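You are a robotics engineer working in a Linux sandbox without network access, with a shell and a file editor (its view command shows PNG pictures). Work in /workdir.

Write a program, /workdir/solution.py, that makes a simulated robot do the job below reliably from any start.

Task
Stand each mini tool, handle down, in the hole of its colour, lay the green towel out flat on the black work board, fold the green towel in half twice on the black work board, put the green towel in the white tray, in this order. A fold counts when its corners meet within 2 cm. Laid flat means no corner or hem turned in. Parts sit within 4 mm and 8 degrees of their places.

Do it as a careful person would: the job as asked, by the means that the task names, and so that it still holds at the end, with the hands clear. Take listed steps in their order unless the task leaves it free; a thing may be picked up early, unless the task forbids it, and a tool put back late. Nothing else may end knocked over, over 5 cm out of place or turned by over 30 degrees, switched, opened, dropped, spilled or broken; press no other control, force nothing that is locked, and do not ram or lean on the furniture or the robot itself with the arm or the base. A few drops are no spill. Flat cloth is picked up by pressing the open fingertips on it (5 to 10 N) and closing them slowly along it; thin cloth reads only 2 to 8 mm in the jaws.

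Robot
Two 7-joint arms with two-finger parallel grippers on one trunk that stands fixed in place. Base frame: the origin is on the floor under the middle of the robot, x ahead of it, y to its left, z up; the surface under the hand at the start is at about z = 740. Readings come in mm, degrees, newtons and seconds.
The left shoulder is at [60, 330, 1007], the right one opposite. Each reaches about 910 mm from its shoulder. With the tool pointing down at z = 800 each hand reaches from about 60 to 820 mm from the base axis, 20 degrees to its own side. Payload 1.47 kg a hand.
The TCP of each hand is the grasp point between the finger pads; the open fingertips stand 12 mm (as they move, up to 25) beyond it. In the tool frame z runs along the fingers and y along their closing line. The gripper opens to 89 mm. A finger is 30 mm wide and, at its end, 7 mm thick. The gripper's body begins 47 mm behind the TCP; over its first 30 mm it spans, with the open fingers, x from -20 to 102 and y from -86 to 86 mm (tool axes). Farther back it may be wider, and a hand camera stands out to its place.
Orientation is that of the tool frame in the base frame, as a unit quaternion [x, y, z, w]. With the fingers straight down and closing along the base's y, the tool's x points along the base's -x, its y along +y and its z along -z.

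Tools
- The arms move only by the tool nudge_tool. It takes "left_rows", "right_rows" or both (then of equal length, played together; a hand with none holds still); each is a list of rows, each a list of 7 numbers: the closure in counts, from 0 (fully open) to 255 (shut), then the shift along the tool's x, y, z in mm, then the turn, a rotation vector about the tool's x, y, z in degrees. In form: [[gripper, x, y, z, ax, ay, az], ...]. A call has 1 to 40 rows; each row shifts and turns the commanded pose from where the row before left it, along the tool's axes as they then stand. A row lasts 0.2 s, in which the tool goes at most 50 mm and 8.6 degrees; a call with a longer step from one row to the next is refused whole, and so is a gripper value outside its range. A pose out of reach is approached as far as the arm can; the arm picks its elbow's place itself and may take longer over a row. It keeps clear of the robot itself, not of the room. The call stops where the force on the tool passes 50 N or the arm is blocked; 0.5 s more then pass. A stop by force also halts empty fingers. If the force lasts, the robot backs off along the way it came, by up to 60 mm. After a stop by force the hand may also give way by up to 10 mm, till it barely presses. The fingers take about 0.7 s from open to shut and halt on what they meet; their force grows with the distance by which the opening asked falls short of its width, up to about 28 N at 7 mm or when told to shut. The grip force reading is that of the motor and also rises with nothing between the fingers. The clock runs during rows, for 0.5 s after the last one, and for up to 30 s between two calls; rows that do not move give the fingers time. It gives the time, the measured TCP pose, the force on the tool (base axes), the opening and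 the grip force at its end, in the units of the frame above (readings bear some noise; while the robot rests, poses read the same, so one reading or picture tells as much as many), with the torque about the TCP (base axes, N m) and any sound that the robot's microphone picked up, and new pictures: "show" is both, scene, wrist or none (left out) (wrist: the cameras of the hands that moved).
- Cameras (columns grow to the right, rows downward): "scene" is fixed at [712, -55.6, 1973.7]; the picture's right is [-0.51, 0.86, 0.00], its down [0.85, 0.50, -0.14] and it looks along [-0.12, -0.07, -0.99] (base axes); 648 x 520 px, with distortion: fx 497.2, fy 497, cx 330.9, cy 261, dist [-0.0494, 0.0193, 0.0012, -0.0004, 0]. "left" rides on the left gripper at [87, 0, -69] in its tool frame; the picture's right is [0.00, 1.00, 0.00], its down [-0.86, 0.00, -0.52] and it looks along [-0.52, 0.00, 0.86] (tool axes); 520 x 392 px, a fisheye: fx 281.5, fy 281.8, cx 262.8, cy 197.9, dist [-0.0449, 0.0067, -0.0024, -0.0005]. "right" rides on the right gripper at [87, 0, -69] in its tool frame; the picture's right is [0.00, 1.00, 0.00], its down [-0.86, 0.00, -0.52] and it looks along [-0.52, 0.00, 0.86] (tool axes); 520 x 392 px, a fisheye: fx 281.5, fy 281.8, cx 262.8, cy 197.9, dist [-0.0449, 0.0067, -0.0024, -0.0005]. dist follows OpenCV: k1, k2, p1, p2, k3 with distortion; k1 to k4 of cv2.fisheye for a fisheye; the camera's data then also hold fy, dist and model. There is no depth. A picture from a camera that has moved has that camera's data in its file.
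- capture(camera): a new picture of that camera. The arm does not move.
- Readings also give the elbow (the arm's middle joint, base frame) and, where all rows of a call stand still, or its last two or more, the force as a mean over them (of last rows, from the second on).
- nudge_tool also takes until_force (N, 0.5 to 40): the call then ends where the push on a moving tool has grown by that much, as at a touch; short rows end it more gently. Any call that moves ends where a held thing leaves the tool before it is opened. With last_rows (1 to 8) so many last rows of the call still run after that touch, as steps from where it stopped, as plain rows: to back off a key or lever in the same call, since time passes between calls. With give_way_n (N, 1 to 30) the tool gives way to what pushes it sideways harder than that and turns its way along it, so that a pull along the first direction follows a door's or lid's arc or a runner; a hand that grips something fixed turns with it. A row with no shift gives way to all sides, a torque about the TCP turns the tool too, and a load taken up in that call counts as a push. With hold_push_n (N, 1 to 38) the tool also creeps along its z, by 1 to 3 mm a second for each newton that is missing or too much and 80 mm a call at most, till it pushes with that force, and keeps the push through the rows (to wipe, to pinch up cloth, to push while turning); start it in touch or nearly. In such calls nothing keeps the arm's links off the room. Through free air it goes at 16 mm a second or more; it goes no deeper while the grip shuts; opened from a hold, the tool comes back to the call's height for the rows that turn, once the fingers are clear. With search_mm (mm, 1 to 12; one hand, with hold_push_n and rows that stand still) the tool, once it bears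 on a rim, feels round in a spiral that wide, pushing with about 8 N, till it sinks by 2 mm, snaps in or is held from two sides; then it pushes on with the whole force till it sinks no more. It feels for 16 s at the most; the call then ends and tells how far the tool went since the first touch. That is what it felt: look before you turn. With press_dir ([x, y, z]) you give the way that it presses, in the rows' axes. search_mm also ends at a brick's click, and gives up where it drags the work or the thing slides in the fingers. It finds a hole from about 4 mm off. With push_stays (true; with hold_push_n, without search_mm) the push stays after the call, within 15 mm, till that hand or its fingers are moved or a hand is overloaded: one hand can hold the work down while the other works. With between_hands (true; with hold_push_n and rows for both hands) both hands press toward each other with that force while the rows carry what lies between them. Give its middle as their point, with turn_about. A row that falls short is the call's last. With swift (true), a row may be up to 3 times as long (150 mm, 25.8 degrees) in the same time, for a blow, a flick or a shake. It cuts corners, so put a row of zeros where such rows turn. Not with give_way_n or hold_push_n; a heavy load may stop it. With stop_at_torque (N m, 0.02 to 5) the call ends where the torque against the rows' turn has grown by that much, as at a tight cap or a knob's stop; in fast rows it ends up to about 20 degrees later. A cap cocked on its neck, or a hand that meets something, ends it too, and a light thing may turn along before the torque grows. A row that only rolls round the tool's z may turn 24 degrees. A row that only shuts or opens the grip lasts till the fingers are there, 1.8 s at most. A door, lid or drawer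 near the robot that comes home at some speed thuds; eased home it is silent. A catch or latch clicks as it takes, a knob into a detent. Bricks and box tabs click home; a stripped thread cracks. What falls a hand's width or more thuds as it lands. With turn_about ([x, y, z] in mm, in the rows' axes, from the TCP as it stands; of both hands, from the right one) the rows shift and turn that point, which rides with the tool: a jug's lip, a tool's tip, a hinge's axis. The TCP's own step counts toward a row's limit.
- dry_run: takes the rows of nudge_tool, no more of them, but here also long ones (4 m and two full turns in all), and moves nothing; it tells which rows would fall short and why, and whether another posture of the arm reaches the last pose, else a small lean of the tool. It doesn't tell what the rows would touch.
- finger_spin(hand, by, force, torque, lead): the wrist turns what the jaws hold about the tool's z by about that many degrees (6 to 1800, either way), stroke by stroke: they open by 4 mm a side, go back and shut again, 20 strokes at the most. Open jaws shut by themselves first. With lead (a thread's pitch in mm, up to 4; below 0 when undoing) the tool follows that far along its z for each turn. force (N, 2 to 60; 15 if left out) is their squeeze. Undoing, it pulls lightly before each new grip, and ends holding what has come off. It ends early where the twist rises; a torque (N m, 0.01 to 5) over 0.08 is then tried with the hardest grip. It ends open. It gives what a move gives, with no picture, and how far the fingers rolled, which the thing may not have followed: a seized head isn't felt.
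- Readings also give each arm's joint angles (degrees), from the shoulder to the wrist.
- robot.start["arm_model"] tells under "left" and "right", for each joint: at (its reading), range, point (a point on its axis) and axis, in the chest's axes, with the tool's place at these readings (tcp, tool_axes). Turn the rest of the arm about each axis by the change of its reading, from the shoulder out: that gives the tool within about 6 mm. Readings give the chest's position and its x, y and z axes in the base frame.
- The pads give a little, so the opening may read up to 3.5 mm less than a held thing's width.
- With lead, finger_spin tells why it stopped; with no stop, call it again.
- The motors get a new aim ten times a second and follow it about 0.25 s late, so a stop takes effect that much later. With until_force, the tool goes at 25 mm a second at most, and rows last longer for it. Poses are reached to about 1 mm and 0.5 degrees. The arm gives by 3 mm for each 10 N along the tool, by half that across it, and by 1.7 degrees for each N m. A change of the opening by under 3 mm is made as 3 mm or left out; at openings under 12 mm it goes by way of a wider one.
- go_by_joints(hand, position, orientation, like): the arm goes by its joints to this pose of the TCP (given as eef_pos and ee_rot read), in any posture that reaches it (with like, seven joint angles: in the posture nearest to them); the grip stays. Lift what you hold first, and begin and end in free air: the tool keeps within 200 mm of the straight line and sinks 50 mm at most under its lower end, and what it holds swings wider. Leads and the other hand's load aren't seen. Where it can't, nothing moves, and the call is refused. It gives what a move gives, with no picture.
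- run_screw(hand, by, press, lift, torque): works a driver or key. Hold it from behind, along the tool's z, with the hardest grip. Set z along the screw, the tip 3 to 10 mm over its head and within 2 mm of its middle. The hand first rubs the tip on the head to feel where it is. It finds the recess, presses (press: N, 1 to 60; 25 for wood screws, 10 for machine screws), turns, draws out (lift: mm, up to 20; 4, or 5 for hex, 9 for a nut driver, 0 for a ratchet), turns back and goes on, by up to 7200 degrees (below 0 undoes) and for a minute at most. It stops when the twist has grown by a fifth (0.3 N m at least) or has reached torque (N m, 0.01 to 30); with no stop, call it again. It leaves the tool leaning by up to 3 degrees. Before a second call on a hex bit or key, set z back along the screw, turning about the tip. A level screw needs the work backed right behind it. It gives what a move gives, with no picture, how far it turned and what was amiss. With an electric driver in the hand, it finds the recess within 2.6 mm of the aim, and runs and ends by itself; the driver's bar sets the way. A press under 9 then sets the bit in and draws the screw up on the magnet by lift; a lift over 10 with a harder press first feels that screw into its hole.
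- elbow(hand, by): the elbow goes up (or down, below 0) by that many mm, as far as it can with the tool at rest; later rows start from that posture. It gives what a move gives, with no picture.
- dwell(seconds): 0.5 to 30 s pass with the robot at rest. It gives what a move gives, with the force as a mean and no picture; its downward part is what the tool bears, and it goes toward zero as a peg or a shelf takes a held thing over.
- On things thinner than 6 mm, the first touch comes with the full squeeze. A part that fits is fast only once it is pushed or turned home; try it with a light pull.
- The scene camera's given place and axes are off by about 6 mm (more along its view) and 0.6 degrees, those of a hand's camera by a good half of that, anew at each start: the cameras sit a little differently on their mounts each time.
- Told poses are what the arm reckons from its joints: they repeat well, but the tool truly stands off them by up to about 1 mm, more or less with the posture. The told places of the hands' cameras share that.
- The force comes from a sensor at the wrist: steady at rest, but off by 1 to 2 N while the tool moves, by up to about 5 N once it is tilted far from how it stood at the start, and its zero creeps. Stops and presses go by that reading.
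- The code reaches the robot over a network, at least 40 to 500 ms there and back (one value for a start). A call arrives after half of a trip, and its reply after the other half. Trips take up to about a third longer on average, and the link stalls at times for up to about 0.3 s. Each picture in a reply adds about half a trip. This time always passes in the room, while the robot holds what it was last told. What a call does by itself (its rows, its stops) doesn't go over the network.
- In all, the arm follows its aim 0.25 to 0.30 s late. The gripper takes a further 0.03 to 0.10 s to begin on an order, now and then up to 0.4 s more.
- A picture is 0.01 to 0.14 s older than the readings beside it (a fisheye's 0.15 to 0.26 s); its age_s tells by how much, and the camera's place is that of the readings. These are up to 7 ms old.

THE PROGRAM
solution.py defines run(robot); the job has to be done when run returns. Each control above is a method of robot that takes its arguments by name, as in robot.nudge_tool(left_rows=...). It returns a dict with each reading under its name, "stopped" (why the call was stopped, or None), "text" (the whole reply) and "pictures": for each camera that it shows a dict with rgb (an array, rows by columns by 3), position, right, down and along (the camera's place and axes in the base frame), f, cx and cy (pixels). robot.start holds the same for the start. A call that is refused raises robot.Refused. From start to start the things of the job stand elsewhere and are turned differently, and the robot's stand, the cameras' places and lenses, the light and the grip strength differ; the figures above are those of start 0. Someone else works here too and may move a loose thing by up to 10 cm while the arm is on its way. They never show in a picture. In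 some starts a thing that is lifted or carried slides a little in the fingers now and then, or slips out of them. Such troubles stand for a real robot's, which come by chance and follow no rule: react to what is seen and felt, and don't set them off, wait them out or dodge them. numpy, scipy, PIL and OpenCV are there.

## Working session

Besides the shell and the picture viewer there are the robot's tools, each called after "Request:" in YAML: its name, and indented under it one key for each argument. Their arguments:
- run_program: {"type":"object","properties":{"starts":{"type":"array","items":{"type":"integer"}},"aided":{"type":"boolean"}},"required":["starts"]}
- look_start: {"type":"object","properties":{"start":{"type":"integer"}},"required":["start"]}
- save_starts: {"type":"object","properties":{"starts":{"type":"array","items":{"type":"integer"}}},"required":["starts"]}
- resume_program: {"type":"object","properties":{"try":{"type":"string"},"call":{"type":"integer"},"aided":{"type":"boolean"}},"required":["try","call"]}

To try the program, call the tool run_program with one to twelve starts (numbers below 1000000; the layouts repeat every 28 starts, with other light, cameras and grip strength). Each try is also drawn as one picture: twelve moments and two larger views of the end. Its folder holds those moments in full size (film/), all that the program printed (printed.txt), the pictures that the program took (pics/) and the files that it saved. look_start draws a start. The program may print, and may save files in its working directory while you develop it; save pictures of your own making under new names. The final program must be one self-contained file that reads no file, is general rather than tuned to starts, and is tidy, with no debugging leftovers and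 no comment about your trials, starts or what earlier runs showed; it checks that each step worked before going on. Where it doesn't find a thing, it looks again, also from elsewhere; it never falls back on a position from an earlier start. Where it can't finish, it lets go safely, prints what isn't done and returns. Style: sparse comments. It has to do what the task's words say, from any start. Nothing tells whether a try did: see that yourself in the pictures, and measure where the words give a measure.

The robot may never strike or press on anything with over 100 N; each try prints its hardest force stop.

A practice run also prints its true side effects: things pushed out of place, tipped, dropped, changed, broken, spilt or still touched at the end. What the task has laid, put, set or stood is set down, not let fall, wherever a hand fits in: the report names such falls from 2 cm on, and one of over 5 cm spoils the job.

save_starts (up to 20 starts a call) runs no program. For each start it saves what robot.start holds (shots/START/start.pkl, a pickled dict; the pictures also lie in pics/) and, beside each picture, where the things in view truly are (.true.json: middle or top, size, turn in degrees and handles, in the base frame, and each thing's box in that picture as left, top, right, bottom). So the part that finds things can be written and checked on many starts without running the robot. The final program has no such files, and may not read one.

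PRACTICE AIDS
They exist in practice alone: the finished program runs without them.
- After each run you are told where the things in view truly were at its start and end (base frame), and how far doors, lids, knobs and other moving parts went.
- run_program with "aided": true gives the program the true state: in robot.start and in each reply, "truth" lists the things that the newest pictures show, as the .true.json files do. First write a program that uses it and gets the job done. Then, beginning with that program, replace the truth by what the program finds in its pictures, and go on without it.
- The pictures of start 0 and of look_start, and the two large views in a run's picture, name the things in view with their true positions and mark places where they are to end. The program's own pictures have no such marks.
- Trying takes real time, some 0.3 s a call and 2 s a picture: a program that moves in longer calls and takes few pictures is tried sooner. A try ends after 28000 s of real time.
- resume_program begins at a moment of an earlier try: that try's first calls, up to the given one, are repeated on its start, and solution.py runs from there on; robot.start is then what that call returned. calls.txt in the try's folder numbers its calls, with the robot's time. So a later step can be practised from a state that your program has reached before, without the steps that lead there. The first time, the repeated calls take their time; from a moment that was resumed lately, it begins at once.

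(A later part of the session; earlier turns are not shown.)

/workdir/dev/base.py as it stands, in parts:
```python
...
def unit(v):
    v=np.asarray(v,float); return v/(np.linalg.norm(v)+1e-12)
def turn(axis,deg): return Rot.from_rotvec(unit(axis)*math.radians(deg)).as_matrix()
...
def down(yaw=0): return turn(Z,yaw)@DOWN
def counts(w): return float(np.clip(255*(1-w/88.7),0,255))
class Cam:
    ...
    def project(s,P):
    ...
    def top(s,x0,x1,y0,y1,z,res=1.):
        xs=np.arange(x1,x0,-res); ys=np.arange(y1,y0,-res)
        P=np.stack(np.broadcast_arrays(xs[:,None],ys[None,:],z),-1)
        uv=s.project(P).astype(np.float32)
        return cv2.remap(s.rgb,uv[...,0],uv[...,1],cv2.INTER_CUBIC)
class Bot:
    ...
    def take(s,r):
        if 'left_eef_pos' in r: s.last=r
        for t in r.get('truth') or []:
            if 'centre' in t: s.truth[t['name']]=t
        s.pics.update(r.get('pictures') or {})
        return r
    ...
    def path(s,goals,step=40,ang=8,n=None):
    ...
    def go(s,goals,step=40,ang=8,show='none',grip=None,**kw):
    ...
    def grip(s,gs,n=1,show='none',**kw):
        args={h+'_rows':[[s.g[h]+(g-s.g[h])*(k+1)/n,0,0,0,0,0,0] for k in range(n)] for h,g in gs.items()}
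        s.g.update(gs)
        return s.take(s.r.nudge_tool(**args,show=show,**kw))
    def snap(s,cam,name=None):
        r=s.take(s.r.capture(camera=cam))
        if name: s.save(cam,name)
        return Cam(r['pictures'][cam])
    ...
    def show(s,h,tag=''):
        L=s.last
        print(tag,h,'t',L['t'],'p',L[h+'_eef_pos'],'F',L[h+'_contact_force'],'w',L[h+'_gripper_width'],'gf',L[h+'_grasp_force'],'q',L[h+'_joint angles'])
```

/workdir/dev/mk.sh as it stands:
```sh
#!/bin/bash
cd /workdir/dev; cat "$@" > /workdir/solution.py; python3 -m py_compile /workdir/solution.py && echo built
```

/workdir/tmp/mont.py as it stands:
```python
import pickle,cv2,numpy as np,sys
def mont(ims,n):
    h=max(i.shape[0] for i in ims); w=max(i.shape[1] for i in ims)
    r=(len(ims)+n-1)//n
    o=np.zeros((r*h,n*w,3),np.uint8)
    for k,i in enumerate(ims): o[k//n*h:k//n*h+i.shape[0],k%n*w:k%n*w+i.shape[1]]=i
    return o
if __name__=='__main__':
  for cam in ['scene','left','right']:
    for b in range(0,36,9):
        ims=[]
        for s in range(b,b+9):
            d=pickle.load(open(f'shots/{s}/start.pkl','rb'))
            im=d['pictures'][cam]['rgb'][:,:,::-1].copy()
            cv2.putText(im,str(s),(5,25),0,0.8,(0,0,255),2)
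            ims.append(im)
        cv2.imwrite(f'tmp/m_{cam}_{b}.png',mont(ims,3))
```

View /workdir/runs/003_start1/film.png

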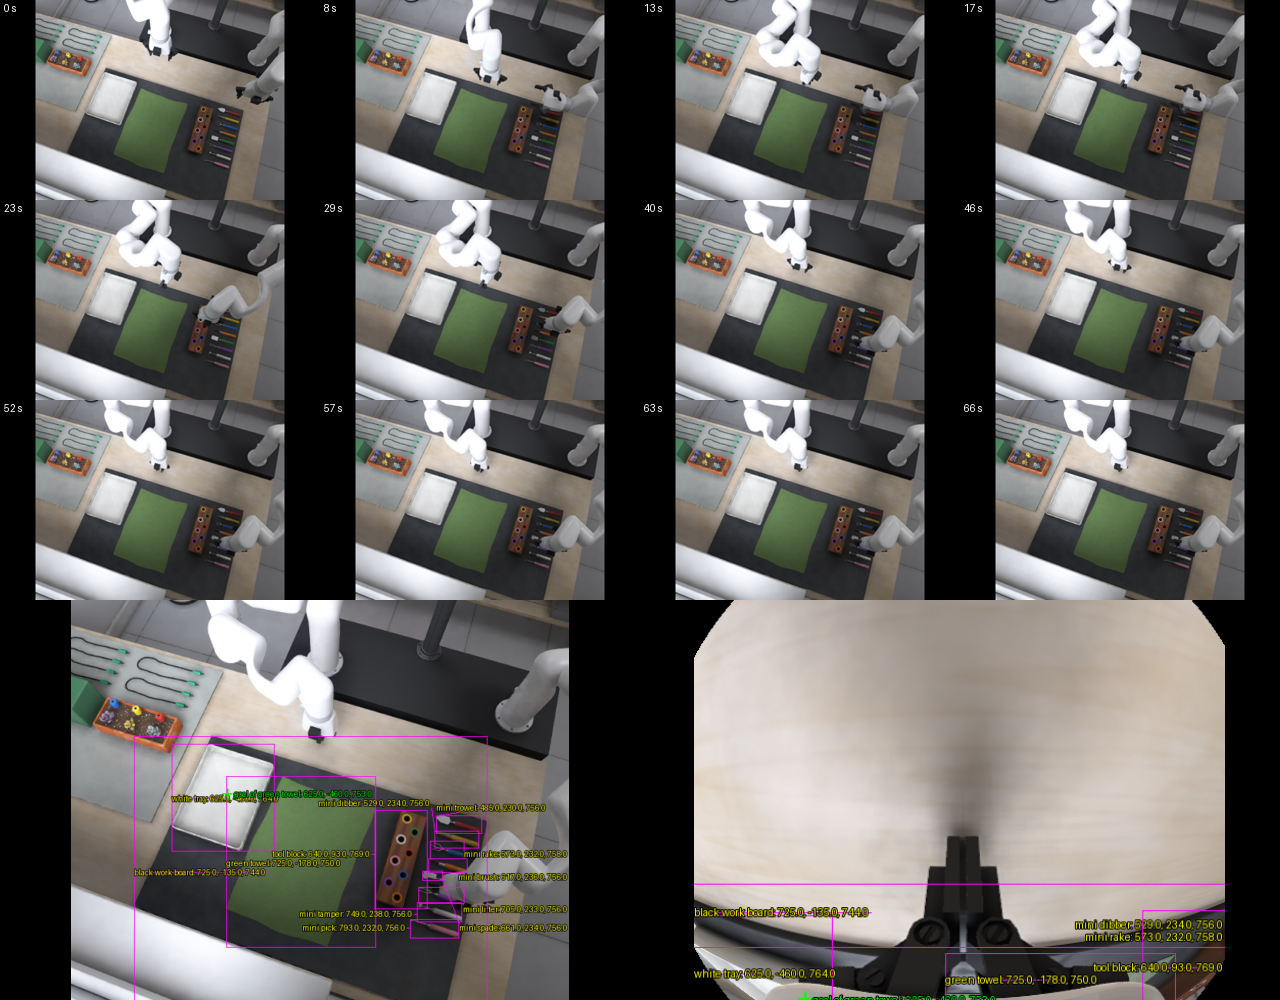

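```bash
cd /workdir/dev; cat > v1.py <<'E'
from base import *
import sys; sys.path.insert(0,'../tmp')
from mont import mont
D='../runs/003_start1/'
ims=[]
for n in ['side_open','side_14','front_14','front_30','front_open']:
    d=pickle.load(open(D+n+'.pkl','rb')); c=Cam(d['pic']); p=np.array(d['read']['right_eef_pos'])
    xs=np.arange(-130,130,.5); zs=np.arange(330,-40,-.5)
    P=np.stack(np.broadcast_arrays(p[0]+xs[None,:],p[1],p[2]+zs[:,None]),-1)
    uv=c.project(P).astype(np.float32); im=cv2.remap(c.rgb,uv[...,0],uv[...,1],cv2.INTER_CUBIC)[:,:,::-1].copy()
    for v in range(-120,130,20): cv2.line(im,(int((v+130)*2),0),(int((v+130)*2),740),(0,0,255) if v==0 else (0,160,0),1)
    for v in range(-40,330,20): cv2.line(im,(0,int((330-v)*2)),(520,int((330-v)*2)),(0,0,255) if v==0 else (0,160,0),1)
    ims.append(im)
cv2.imwrite('../tmp/a.png',mont([ims[i] for i in (0,2,4)],3))
ims=[cv2.resize(pickle.load(open(D+n+'.pkl','rb'))['pic']['rgb'][:,:,::-1],None,fx=1.5,fy=1.5,interpolation=cv2.INTER_CUBIC) for n in ['side_open','front_14','holes1','holes2','tools1','tools2']]
cv2.imwrite('../tmp/b.png',mont(ims,2))
E
python3 v1.py
```

```text
(no output)
```

View /workdir/tmp/a.png

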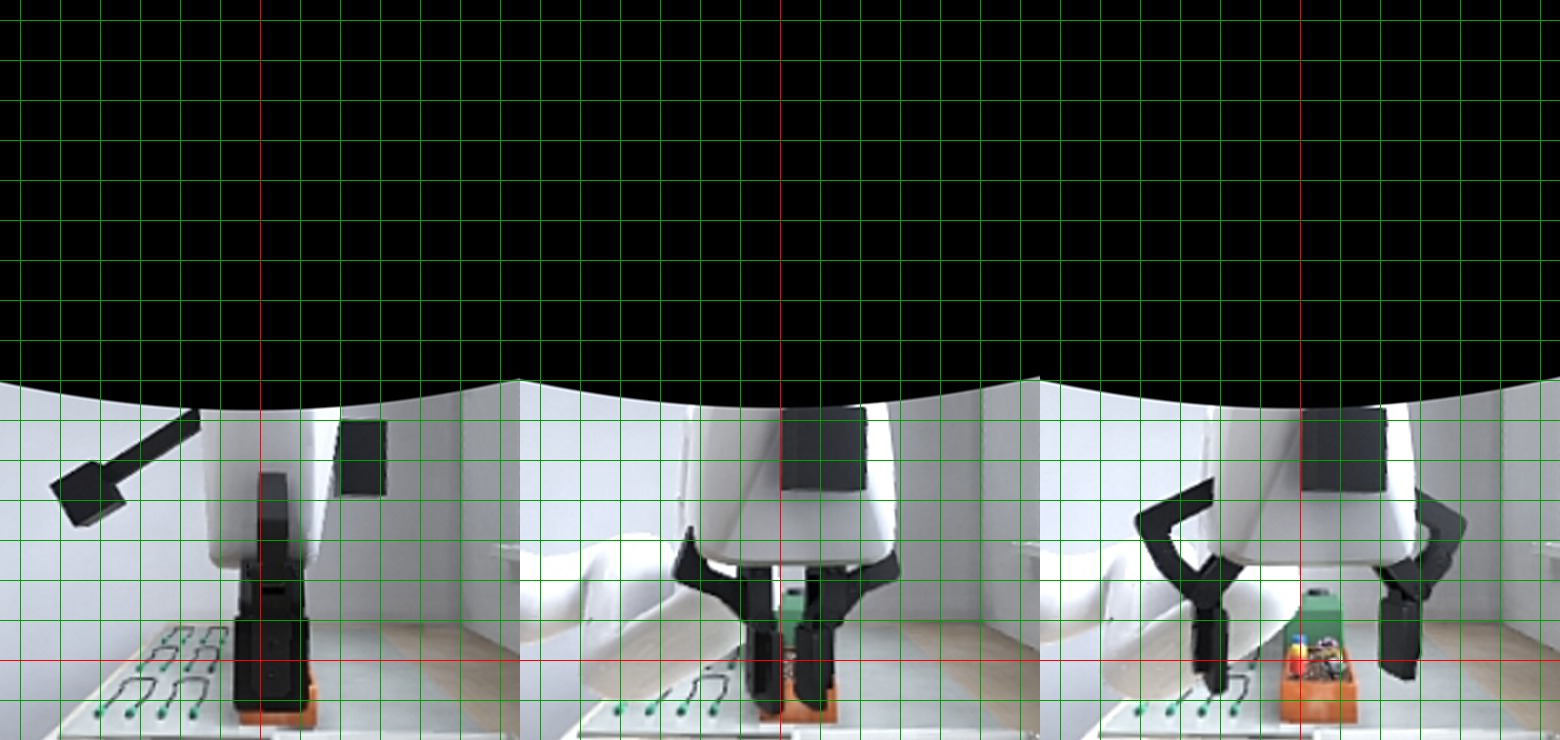

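View /workdir/tmp/b.png

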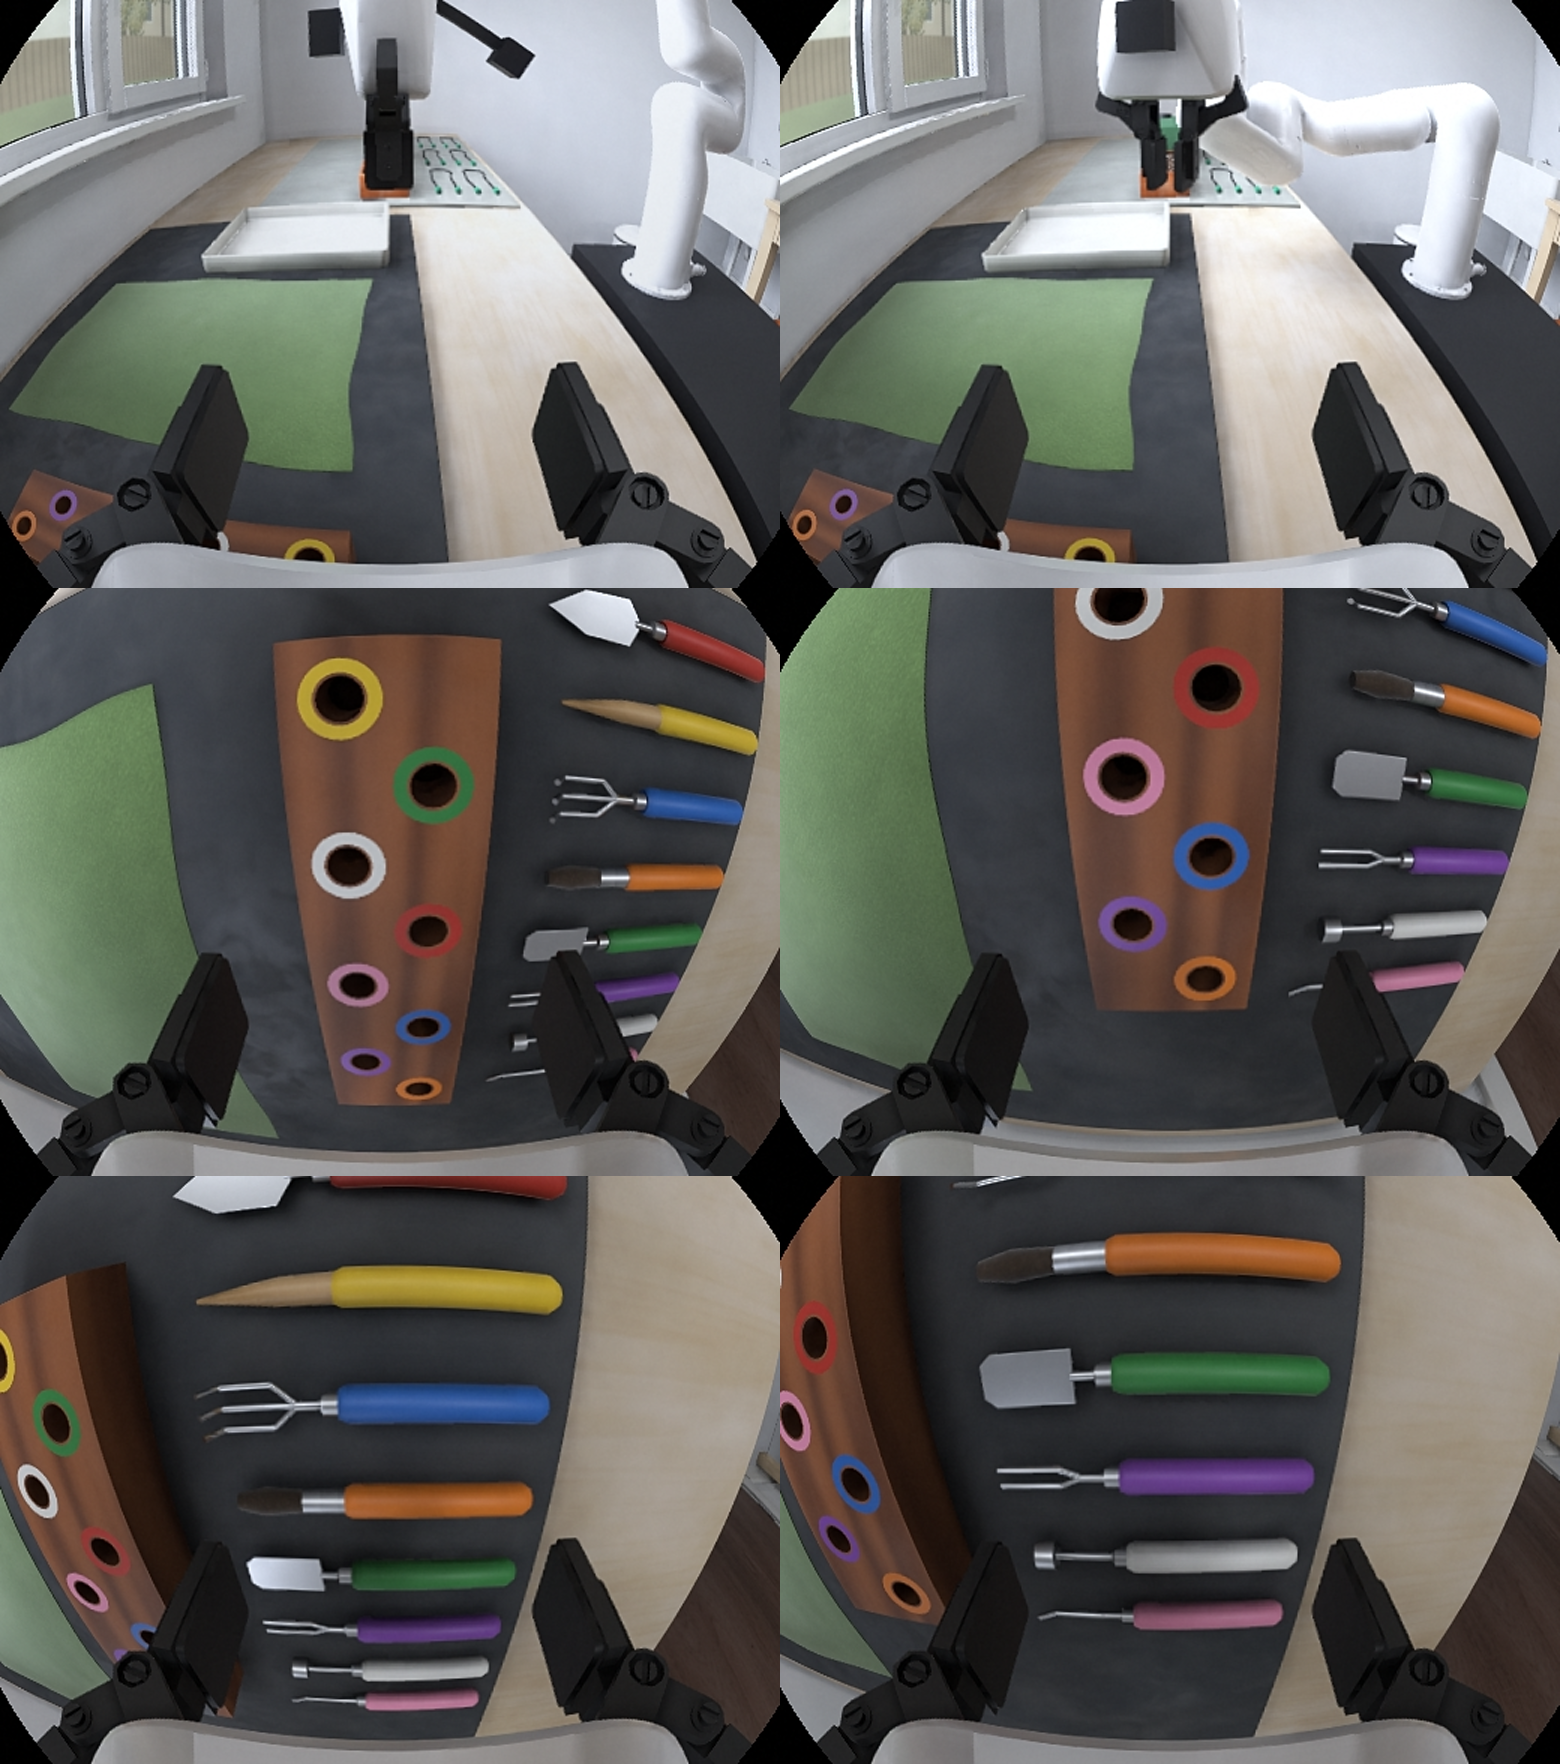

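```bash
cd /workdir/dev; cat > kin.py <<'E'
from base import *
def rod(a,t):
    K=np.array([[0,-a[2],a[1]],[a[2],0,-a[0]],[-a[1],a[0],0]]); return np.eye(3)+math.sin(t)*K+(1-math.cos(t))*K@K
class Arm:
    def __init__(s,start,h):
        m=start['arm_model'][h]; c=np.array(start['chest position']); s.q0=np.array(m['at']); s.lim=np.array(m['range'])
        s.pt=np.array(m['point'])+c; s.ax=np.array([unit(a) for a in m['axis']]); s.tcp=np.array(m['tcp'])+c
        s.R=Rot.from_matrix(np.array(m['tool_axes']).T).as_matrix()
    def fk(s,q):
        R=np.eye(3); t=np.zeros(3); P=np.zeros((7,3)); A=np.zeros((7,3))
        for i in range(7):
            P[i]=R@s.pt[i]+t; A[i]=R@s.ax[i]
            S=rod(A[i],math.radians(q[i]-s.q0[i])); R=S@R; t=S@(t-P[i])+P[i]
        return R@s.tcp+t,R@s.R,P,A
    def ik(s,q,p,R,it=30,W=200.):
        q=np.array(q,float)
        for _ in range(it):
            p0,R0,P,A=s.fk(q); e=np.r_[p-p0,W*Rot.from_matrix(R@R0.T).as_rotvec()]
            if np.linalg.norm(e)<.2: break
            J=np.r_[np.cross(A,p0-P).T,W*A.T]
            for _ in range(3):
                d=np.degrees(J.T@np.linalg.solve(J@J.T+100*np.eye(6),e))
                bad=((q+d<s.lim[:,0])&(d<0))|((q+d>s.lim[:,1])&(d>0))
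                if not bad.any(): break
                J[:,bad]=0
            q=np.clip(q+d*min(1,10/(abs(d).max()+1e-9)),s.lim[:,0],s.lim[:,1])
        return q,np.linalg.norm(e)
    def track(s,q,goals,step=15):
        for p,R in goals:
            p0,R0=s.fk(q)[:2]; w=Rot.from_matrix(R0.T@R).as_rotvec(); p=np.array(p,float)
            n=max(1,int(np.linalg.norm(p-p0)/step),int(np.degrees(np.linalg.norm(w))/4)); worst=0
            for k in range(1,n+1):
                q,e=s.ik(q,p0+(p-p0)*k/n,R0@Rot.from_rotvec(w*k/n).as_matrix()); worst=max(worst,e)
        return q,worst
E
cat > t1.py <<'E'
from kin import *
st=pickle.load(open('../shots/1/start.pkl','rb'))
L=Arm(st,'left'); Rr=Arm(st,'right')
q=[86.9,-22.3,-64.8,119.4,-21.3,71.9,-149.4]; print(L.fk(q)[:2])
q,e=L.track(q,[([600,93,860],down()),([700,93,860],down())]); print(q,e,'real [175.6, -59.8, -130.3, 58.8, -42.4, 77.3, -142.3]')
q,e=L.track(st['left_joint angles'],[([480,130,1000],down(90))]); print(q,e,'real [82.8, -3.4, -56.0, 113.6, -3.1, 68.5, -62.1]')
q,e=L.track(q,[([480,130,950],down(90)),([480,100,930],turn(X,-90)@down(90))]); print(q,e,'real [109.2, -62.1, -104.0, 134.4, 48.8, 42.9, -135.7]')
q,e=Rr.track(st['right_joint angles'],[([480,-150,950],down(0))]); print(q,e,'real [101.1, -5.7, -76.1, 121.2, -6.4, 60.3, -151.8]')
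for A in (L,Rr):
  for q in ([0,0,0,90,0,90,0],[0,30,0,90,0,60,0],[0,30,0,90,0,120,90],[20,30,0,90,0,120,90]):
    p,R,P,_=A.fk(q); print(q,p,R[:,0],R[:,2],P[3],P[5])
D='../runs/003_start1/'
ims=[]
import sys; sys.path.insert(0,'../tmp')
from mont import mont
for n,box,z in [('holes1',(495,655,43,143),789),('holes2',(625,785,43,143),789),('tools1',(500,640,150,310),756),('tools2',(640,810,150,310),756)]:
    d=pickle.load(open(D+n+'.pkl','rb')); c=Cam(d['pic']); im=c.top(*box,z,.25)[:,:,::-1].copy()
    for x in range(500,820,10):
        cv2.line(im,(0,(box[1]-x)*4),(12,(box[1]-x)*4),(255,255,255)); cv2.putText(im,str(x),(14,(box[1]-x)*4+4),0,.35,(255,255,255))
    for y in range(40,320,10):
        cv2.line(im,((box[3]-y)*4,0),((box[3]-y)*4,12),(255,255,255)); cv2.putText(im,str(y),((box[3]-y)*4-10,24),0,.35,(255,255,255))
    ims.append(im)
cv2.imwrite('../tmp/a.png',mont(ims,2))
E
python3 t1.py
```

```text
(array([ 480.6,  230.7, 1000.6]), array([[-1.,  0., -0.],
       [ 0.,  1.,  0.],
       [ 0.,  0., -1.]]))
[ 174.4  -61.9 -125.6   57.9  -46.9   79.4 -141.1] 0.025462110059364124 real [175.6, -59.8, -130.3, 58.8, -42.4, 77.3, -142.3]
[ 85.6  -3.9 -58.7 113.7  -3.6  68.4 -61.7] 0.10389320884702448 real [82.8, -3.4, -56.0, 113.6, -3.1, 68.5, -62.1]
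[ 109.4  -60.5 -104.3  134.3   50.2   43.8 -136. ] 0.02320015257644966 real [109.2, -62.1, -104.0, 134.4, 48.8, 42.9, -135.7]
[ 101.5   -6.2  -76.4  121.3   -6.9   60.3 -151.5] 0.07516880133272223 real [101.1, -5.7, -76.1, 121.2, -6.4, 60.3, -151.8]
[0, 0, 0, 90, 0, 90, 0] [ 531.   329.9 1130.4] [ 1. -0. -0.] [-0. -0. -1.] [ 112.5  329.9 1299.7] [ 455.   329.9 1377.2]
[0, 30, 0, 90, 0, 60, 0] [663.3 329.8 883.3] [ 1.  0. -0.] [-0. -0. -1.] [ 252.   329.9 1234.2] [ 587.3  329.9 1130.1]
[0, 30, 0, 90, 0, 120, 90] [411.5 329.9 940.8] [ 0.  1. -0.] [-0.9  0.  -0.5] [ 252.   329.9 1234.2] [ 587.3  329.9 1130.1]
[20, 30, 0, 90, 0, 120, 90] [390.3 209.7 940.8] [ 0.3  0.9 -0. ] [-0.8  0.3 -0.5] [ 240.4  264.3 1234.2] [ 555.4  149.6 1130.1]
[0, 0, 0, 90, 0, 90, 0] [ 530.9 -330.  1130.5] [ 1. -0.  0.] [ 0.  0. -1.] [ 112.5 -330.  1299.7] [ 454.9 -330.  1377.4]
[0, 30, 0, 90, 0, 60, 0] [ 663.3 -330.   883.5] [ 1. -0.  0.] [ 0.  0. -1.] [ 251.9 -330.  1234.3] [ 587.3 -330.  1130.3]
[0, 30, 0, 90, 0, 120, 90] [ 411.5 -330.   941. ] [-0. -1.  0.] [-0.9  0.  -0.5] [ 251.9 -330.  1234.3] [ 587.3 -330.  1130.3]
[20, 30, 0, 90, 0, 120, 90] [ 390.3 -209.8  941. ] [ 0.3 -0.9  0. ] [-0.8 -0.3 -0.5] [ 240.3 -264.4 1234.3] [ 555.5 -149.7 1130.3]
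```

View /workdir/tmp/a.png

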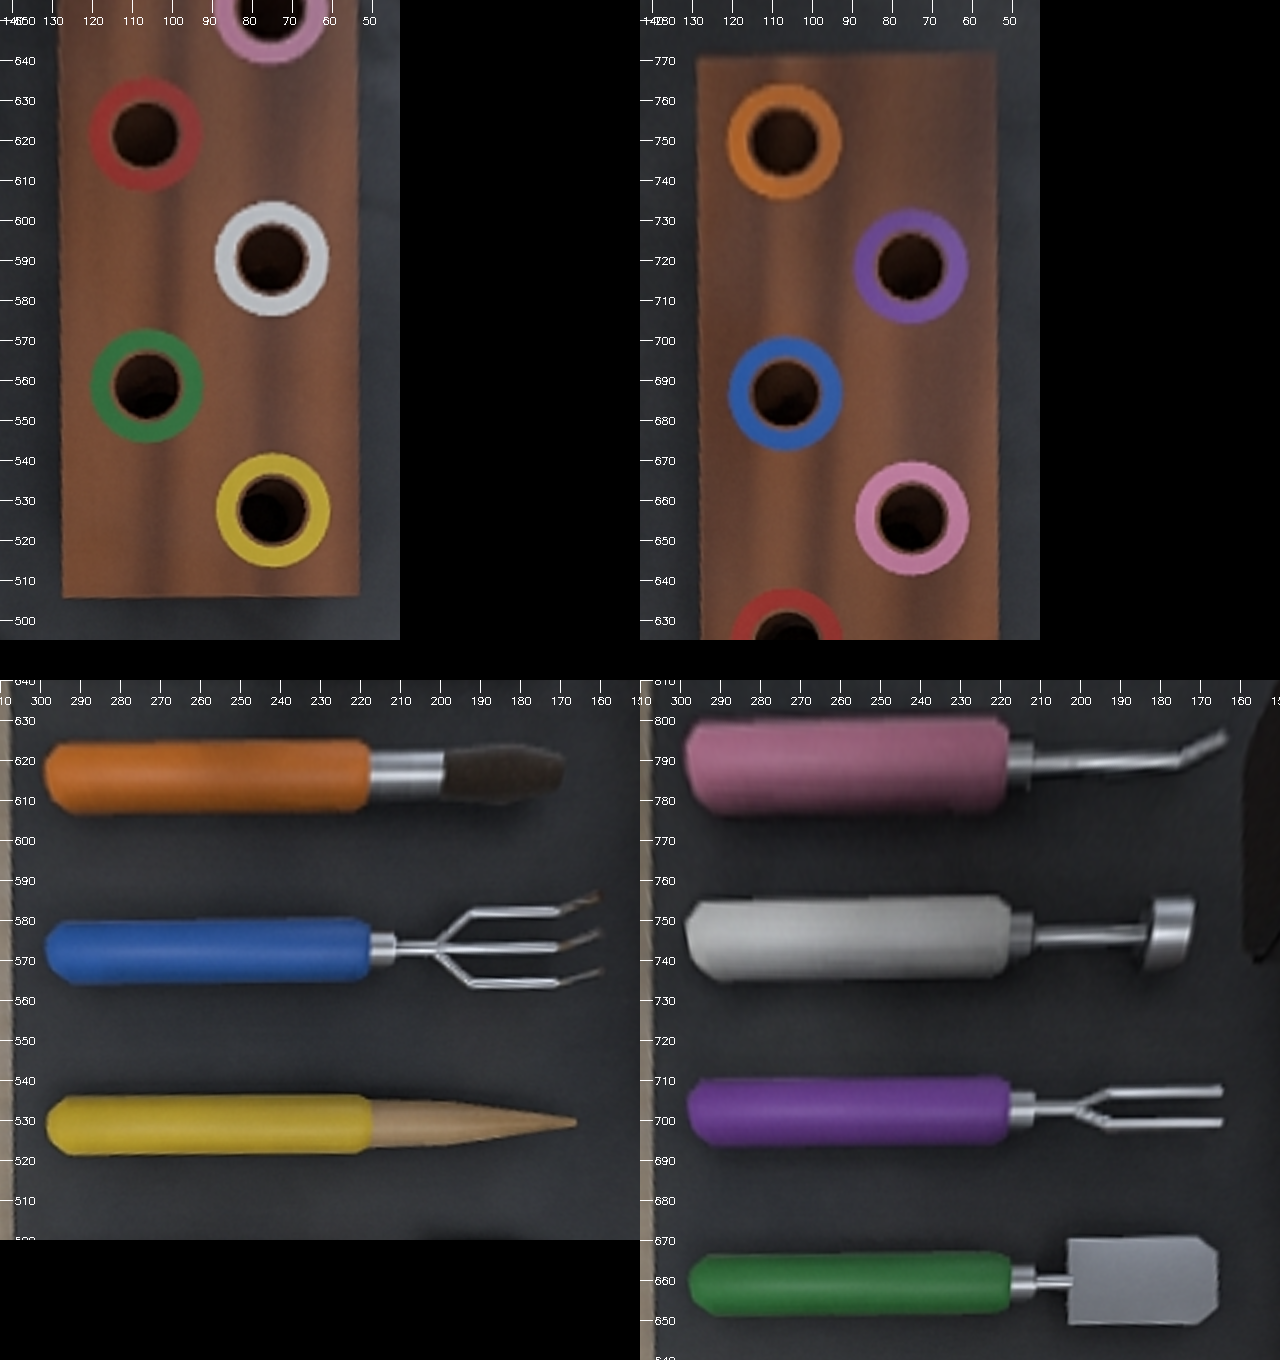

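```bash
cd /workdir/dev; sed -i '1d' kin.py; cat > cl.py <<'E'
H=('left','right')
def reachlen(w): return float(np.interp(w,[0,12,19,26,37,54,72.5,88.8],[24.5,25.3,25.4,25.2,24.3,22.3,18.6,12.3]))
def corners(b,tag=''):
    t=b.truth['green towel']; c=np.array(t['own_corners']); print(tag,'t',b.last['t'],'corners',c.astype(int).tolist(),'open',t['lies_open'],'top',t['top_z'],'ctr',t['centre'], {k:v for k,v in t.items() if k not in('name','centre','corners','own_corners','top_z','lies_open','box')}); return c
def posture(b,h,p,R,seed=None):
    A=Arm(b.r.start,h); best=None
    for q7 in (-120,0,120):
        q,e=A.track(np.array([0,10,0,90,0,80,q7],float),[(p,R)])
        c=e*100+abs(q[6])+abs(q[2])+abs(q[4])
        if best is None or c<best[0]: best=(c,q)
    r=b.take(b.r.go_by_joints(hand=h,position=list(map(float,p)),orientation=Rot.from_matrix(R).as_quat().tolist(),like=best[1].tolist())); b.show(h,'posture')
def pinch(b,pts,w=50,push=7,n=10,show='none'):
    # pts {h:(xyz on cloth,R)}
    b.go({h:[(np.array(p)-R[:,2]*(reachlen(w)+30),R)] for h,(p,R) in pts.items()},grip={h:counts(w) for h in pts})
    b.go({h:[(np.array(p)-R[:,2]*(reachlen(w)+4),R)] for h,(p,R) in pts.items()})
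    b.grip({h:counts(w) for h in pts},n=8,hold_push_n=push)
    for h in pts: b.show(h,'pressed')
    r=b.grip({h:255 for h in pts},n=n,hold_push_n=push,show=show)
    for h in pts: b.show(h,'pinched')
E
cat > e2.py <<'E'
def run(robot):
    b=Bot(robot); t0=time.time()
    posture(b,'left',[560,150,1000],down(90)); posture(b,'right',[560,-300,1000],down(-90))
    b.snap('scene'); c=corners(b)
    u=unit(c[3]+c[2]-c[0]-c[1]); u[2]=0; v=np.cross(Z,u); yaw=math.degrees(math.atan2(u[1],u[0]))
    m=c.mean(0); m[2]=751
    R={'left':down(yaw+90),'right':down(yaw-90)}; P={'left':m+v*128,'right':m-v*128}
    b.go({h:[(P[h]+Z*100,R[h])] for h in H})
    pinch(b,{h:(P[h],R[h]) for h in H},show='wrist'); corners(b); print('real',time.time()-t0)
    b.go({h:[(P[h]+Z*70,R[h])] for h in H},step=15,show='wrist'); corners(b)
    for h in H: b.show(h)
    b.go({h:[(P[h]+Z*150,R[h])] for h in H},step=15,show='scene'); corners(b)
    b.go({h:[(P[h]+Z*245,R[h])] for h in H},step=15,show='wrist'); corners(b)
    for h in H: b.show(h)
    print('real',time.time()-t0)
    b.go({h:[(P[h]+Z*245-u*175,R[h])] for h in H},step=15); corners(b)
    for d,z in [(-150,200),(-100,150),(-40,90),(0,50),(15,34)]:
        b.go({h:[(P[h]+Z*z+u*d,R[h])] for h in H},step=12); corners(b,str(d))
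    b.snap('scene')
    b.grip({h:counts(40) for h in H},n=4,show='wrist'); corners(b)
    b.go({h:[(P[h]+Z*100+u*15,R[h])] for h in H},step=15,show='wrist'); corners(b)
    b.go({'left':[([450,200,1000],None)],'right':[([450,-400,1000],None)]},show='scene'); corners(b)
    print('real',time.time()-t0)
E
./mk.sh base.py kin.py cl.py e2.py
```

```text
built
```

Request:
run_program:
  starts: [20]
  aided: true

```text
start 20: the program ran to its end; ended at 52 s after 21 calls; force stops 0; side effects: none; picture: runs/004_start20/film.png
truly, at the start (base frame, mm): mini trowel middle [485.0, 230.0, 756.0], turned 179.0 degrees; mini dibber middle [529.0, 234.0, 756.0], turned 179.0 degrees; mini rake middle [573.0, 232.0, 758.0], turned 179.0 degrees; mini brush middle [617.0, 236.0, 756.0], turned 178.0 degrees; mini spade middle [661.0, 234.0, 756.0], turned 179.0 degrees; mini lifter middle [705.0, 233.0, 756.0], turned 179.0 degrees; mini tamper middle [749.0, 238.0, 756.0], turned 179.0 degrees; mini pick middle [793.0, 232.0, 756.0], turned 180.0 degrees; green towel middle [650.0, -157.0, 750.0], its own corners [[425.0, -15.0, 745.0], [444.0, -315.0, 752.0], [866.0, -292.0, 750.0], [846.0, 7.0, 750.0]], 100% lying open; black work board top [725.0, -135.0, 749.0], turned -90.0 degrees; tray top [625.0, -460.0, 753.0], turned -90.0 degrees; black work board middle [725.0, -135.0, 744.0], turned -90.0 degrees; tool block middle [640.0, 93.0, 769.0], turned 0.0 degrees
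truly, at the end (base frame, mm): mini trowel middle [485.0, 230.0, 756.0], turned 179.0 degrees; mini dibber middle [529.0, 234.0, 756.0], turned 179.0 degrees; mini rake middle [573.0, 232.0, 758.0], turned 179.0 degrees; mini brush middle [617.0, 236.0, 756.0], turned 178.0 degrees; mini spade middle [661.0, 234.0, 756.0], turned 179.0 degrees; mini lifter middle [705.0, 233.0, 756.0], turned 179.0 degrees; mini tamper middle [749.0, 238.0, 756.0], turned 179.0 degrees; mini pick middle [793.0, 232.0, 756.0], turned 180.0 degrees; green towel middle [581.0, -156.0, 751.0], its own corners [[469.0, -6.0, 750.0], [480.0, -303.0, 754.0], [489.0, -307.0, 750.0], [484.0, -9.0, 750.0]], 53% lying open; black work board top [725.0, -135.0, 749.0], turned -90.0 degrees; tray top [625.0, -460.0, 753.0], turned -90.0 degrees; white tray middle [625.0, -460.0, 764.0], turned -90.0 degrees; tool block middle [640.0, 93.0, 769.0], turned 0.0 degrees; tube end middle [377.0, -719.0, 755.0], turned 37.0 degrees; tube end middle [333.0, -719.0, 755.0], turned 48.0 degrees; tube end middle [289.0, -719.0, 755.0], turned 37.0 degrees
.4, 6.9] w 2.4 gf 27.7 q [26.9, 55.6, 7.9, 65.4, -7.7, 59.3, -52.2]
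pinched right t 23.8 p [653.8, -280.9, 775.8] F [-0.5, 0.5, 7.0] w 5.6 gf 2.9 q [0.7, 37.7, 4.7, 97.0, -4.4, 45.2, -85.2]
 t 23.8 corners [[449, -13, 750], [467, -313, 752], [847, -293, 750], [826, 7, 750]] open 0.93 top 767.0 ctr [652.0, -156.0, 750.0] {}
real 115.02389979362488
 t 25.3 corners [[457, -8, 750], [470, -308, 752], [832, -291, 750], [810, 8, 750]] open 0.89 top 807.0 ctr [647.0, -154.0, 759.0] {}
 left t 25.3 p [636.0, -25.3, 815.6] F [-0.3, -0.4, -0.5] w 2.4 gf 28.3 q [26.4, 51.6, 8.5, 65.8, -7.0, 63.3, -52.1]
 right t 25.3 p [650.5, -281.9, 816.4] F [0.2, -0.1, 0.1] w 2.4 gf 28.1 q [0.0, 33.6, 5.6, 96.2, -3.8, 50.9, -86.2]
 t 27.5 corners [[527, -4, 750], [541, -304, 752], [764, -297, 750], [747, 3, 750]] open 0.55 top 892.0 ctr [648.0, -155.0, 798.0] {}
 t 30.6 corners [[633, 3, 778], [642, -297, 775], [649, -300, 776], [645, -2, 782]] open 0.08 top 986.0 ctr [646.0, -153.0, 878.0] {}
 left t 30.6 p [638.4, -25.8, 995.9] F [-0.2, -0.2, 0.2] w 2.4 gf 28.1 q [29.2, 54.6, 8.5, 30.5, -7.2, 95.2, -53.5]
 right t 30.6 p [651.7, -281.0, 995.4] F [-0.1, 0.1, -0.2] w 2.4 gf 28.1 q [-0.5, 24.1, 6.8, 80.6, -2.8, 75.5, -86.8]
real 172.47151684761047
 t 33.8 corners [[450, -8, 778], [457, -307, 777], [464, -311, 777], [458, -12, 783]] open 0.09 top 986.0 ctr [466.0, -163.0, 879.0] {}
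-150 t 35.4 corners [[464, -10, 750], [484, -308, 750], [494, -311, 750], [497, -14, 750]] open 0.11 top 943.0 ctr [499.0, -163.0, 837.0] {}
-100 t 38.3 corners [[468, -9, 750], [485, -307, 754], [494, -310, 750], [484, -11, 750]] open 0.22 top 891.0 ctr [537.0, -160.0, 797.0] {}
-40 t 40.5 corners [[469, -8, 750], [485, -307, 754], [494, -310, 750], [484, -11, 750]] open 0.36 top 832.0 ctr [569.0, -158.0, 766.0] {}
0 t 42.2 corners [[469, -8, 750], [485, -307, 754], [494, -310, 750], [484, -11, 750]] open 0.45 top 792.0 ctr [579.0, -158.0, 755.0] {}
15 t 44.0 corners [[469, -6, 750], [480, -303, 754], [489, -307, 750], [484, -9, 750]] open 0.48 top 778.0 ctr [579.0, -157.0, 753.0] {}
 t 47.1 corners [[469, -6, 750], [480, -303, 754], [489, -307, 750], [484, -9, 750]] open 0.5 top 772.0 ctr [580.0, -156.0, 752.0] {}
 t 48.8 corners [[469, -6, 750], [480, -303, 754], [489, -307, 750], [484, -9, 750]] open 0.53 top 766.0 ctr [581.0, -156.0, 751.0] {}
 t 52.1 corners [[469, -6, 750], [480, -303, 754], [489, -307, 750], [484, -9, 750]] open 0.53 top 766.0 ctr [581.0, -156.0, 751.0] {}
real 287.17463994026184
```

```bash
cd /workdir; head -c 1500 runs/004_start20/printed.txt; cat runs/004_start20/calls.txt; cat > dev/sheet.py <<'E'
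import sys,glob,cv2,os
sys.path.insert(0,'/workdir/tmp')
from mont import mont
run=glob.glob('/workdir/runs/'+sys.argv[1]+'*')[0]
pats=sys.argv[2].split(',') if len(sys.argv)>2 else ['*']
fs=[]
for p in pats:
    if '-' in p:
        a,b=p.split('-'); fs+=[f for f in sorted(glob.glob(run+'/pics/*.png')) if int(a)<=int(os.path.basename(f).split('_')[0])<=int(b)]
    else: fs+=sorted(glob.glob(run+'/pics/'+p+'*.png'))
ims=[]
sc=float(sys.argv[4]) if len(sys.argv)>4 else 1
for f in fs:
    im=cv2.imread(f)
    if 'scene' in f: im=cv2.resize(im,(489,392),interpolation=cv2.INTER_AREA)
    im=cv2.resize(im,None,fx=sc,fy=sc,interpolation=cv2.INTER_AREA if sc<1 else cv2.INTER_CUBIC)
    cv2.putText(im,os.path.basename(f)[:-4],(5,20),0,.6,(0,0,255),2); ims.append(im)
cv2.imwrite('/workdir/tmp/s.png',mont(ims,int(sys.argv[3]) if len(sys.argv)>3 else 3))
E
python3 dev/sheet.py 004 1-99 4 0.85
```

```text
posture left t 4.9 p [559.7, 149.7, 1000.1] F [-0.4, 0.0, 0.2] w 88.8 gf 0.1 q [10.3, 10.9, 10.5, 98.2, -2.0, 71.2, -68.9]
posture right t 7.7 p [560.1, -299.9, 1000.1] F [-0.1, 0.1, 0.0] w 88.8 gf 0.0 q [-1.0, 4.7, 4.6, 106.0, -0.4, 69.2, -86.1]
 t 7.7 corners [[425, -15, 745], [444, -315, 752], [866, -292, 750], [846, 7, 750]] open 1.0 top 752.0 ctr [650.0, -157.0, 750.0] {}
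pressed left t 14.5 p [639.2, -26.9, 773.2] F [-1.6, 0.9, 6.5] w 50.4 gf 1.0 q [26.7, 55.7, 8.0, 65.5, -7.4, 59.2, -52.3]
pressed right t 14.5 p [652.9, -280.9, 773.7] F [-1.7, 0.2, 6.5] w 50.4 gf 1.2 q [0.8, 37.9, 4.7, 97.0, -4.3, 45.1, -85.2]
pinched left t 23.8 p [640.1, -26.9, 775.2] F [-0.2, -0.4, 6.9] w 2.4 gf 27.7 q [26.9, 55.6, 7.9, 65.4, -7.7, 59.3, -52.2]
pinched right t 23.8 p [653.8, -280.9, 775.8] F [-0.5, 0.5, 7.0] w 5.6 gf 2.9 q [0.7, 37.7, 4.7, 97.0, -4.4, 45.2, -85.2]
 t 23.8 corners [[449, -13, 750], [467, -313, 752], [847, -293, 750], [826, 7, 750]] open 0.93 top 767.0 ctr [652.0, -156.0, 750.0] {}
real 115.02389979362488
 t 25.3 corners [[457, -8, 750], [470, -308, 752], [832, -291, 750], [810, 8, 750]] open 0.89 top 807.0 ctr [647.0, -154.0, 759.0] {}
 left t 25.3 p [636.0, -25.3, 815.6] F [-0.3, -0.4, -0.5] w 2.4 gf 28.3 q [26.4, 51.6, 8.5, 65.8, -7.0, 63.3, -52.1]
 right t 25.3 p [650.5, -281.9, 816.4] F [0.2, -0.1, 0.1] w 2.4 gf 28.1 q [0.0, 33.6, 5.6, 96.2, -3.8, 50.9, -86.2]
 t 27.5 corners [[527, -4, 750], [541, -304, 752], [764, -297, 750], [747, 3, 750]] open 0.55 top 892.0 1 4.9 s go_by_joints
2 7.7 s go_by_joints
3 7.8 s capture
4 10.2 s nudge_tool
5 11.3 s nudge_tool
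6 12.3 s nudge_tool
7 14.5 s nudge_tool
8 23.8 s nudge_tool
9 25.3 s nudge_tool
10 27.5 s nudge_tool
11 30.6 s nudge_tool
12 33.8 s nudge_tool
13 35.4 s nudge_tool
14 38.3 s nudge_tool
15 40.5 s nudge_tool
16 42.2 s nudge_tool
17 44.0 s nudge_tool
18 44.1 s capture
19 47.1 s nudge_tool
20 48.8 s nudge_tool
21 52.1 s nudge_tool
```

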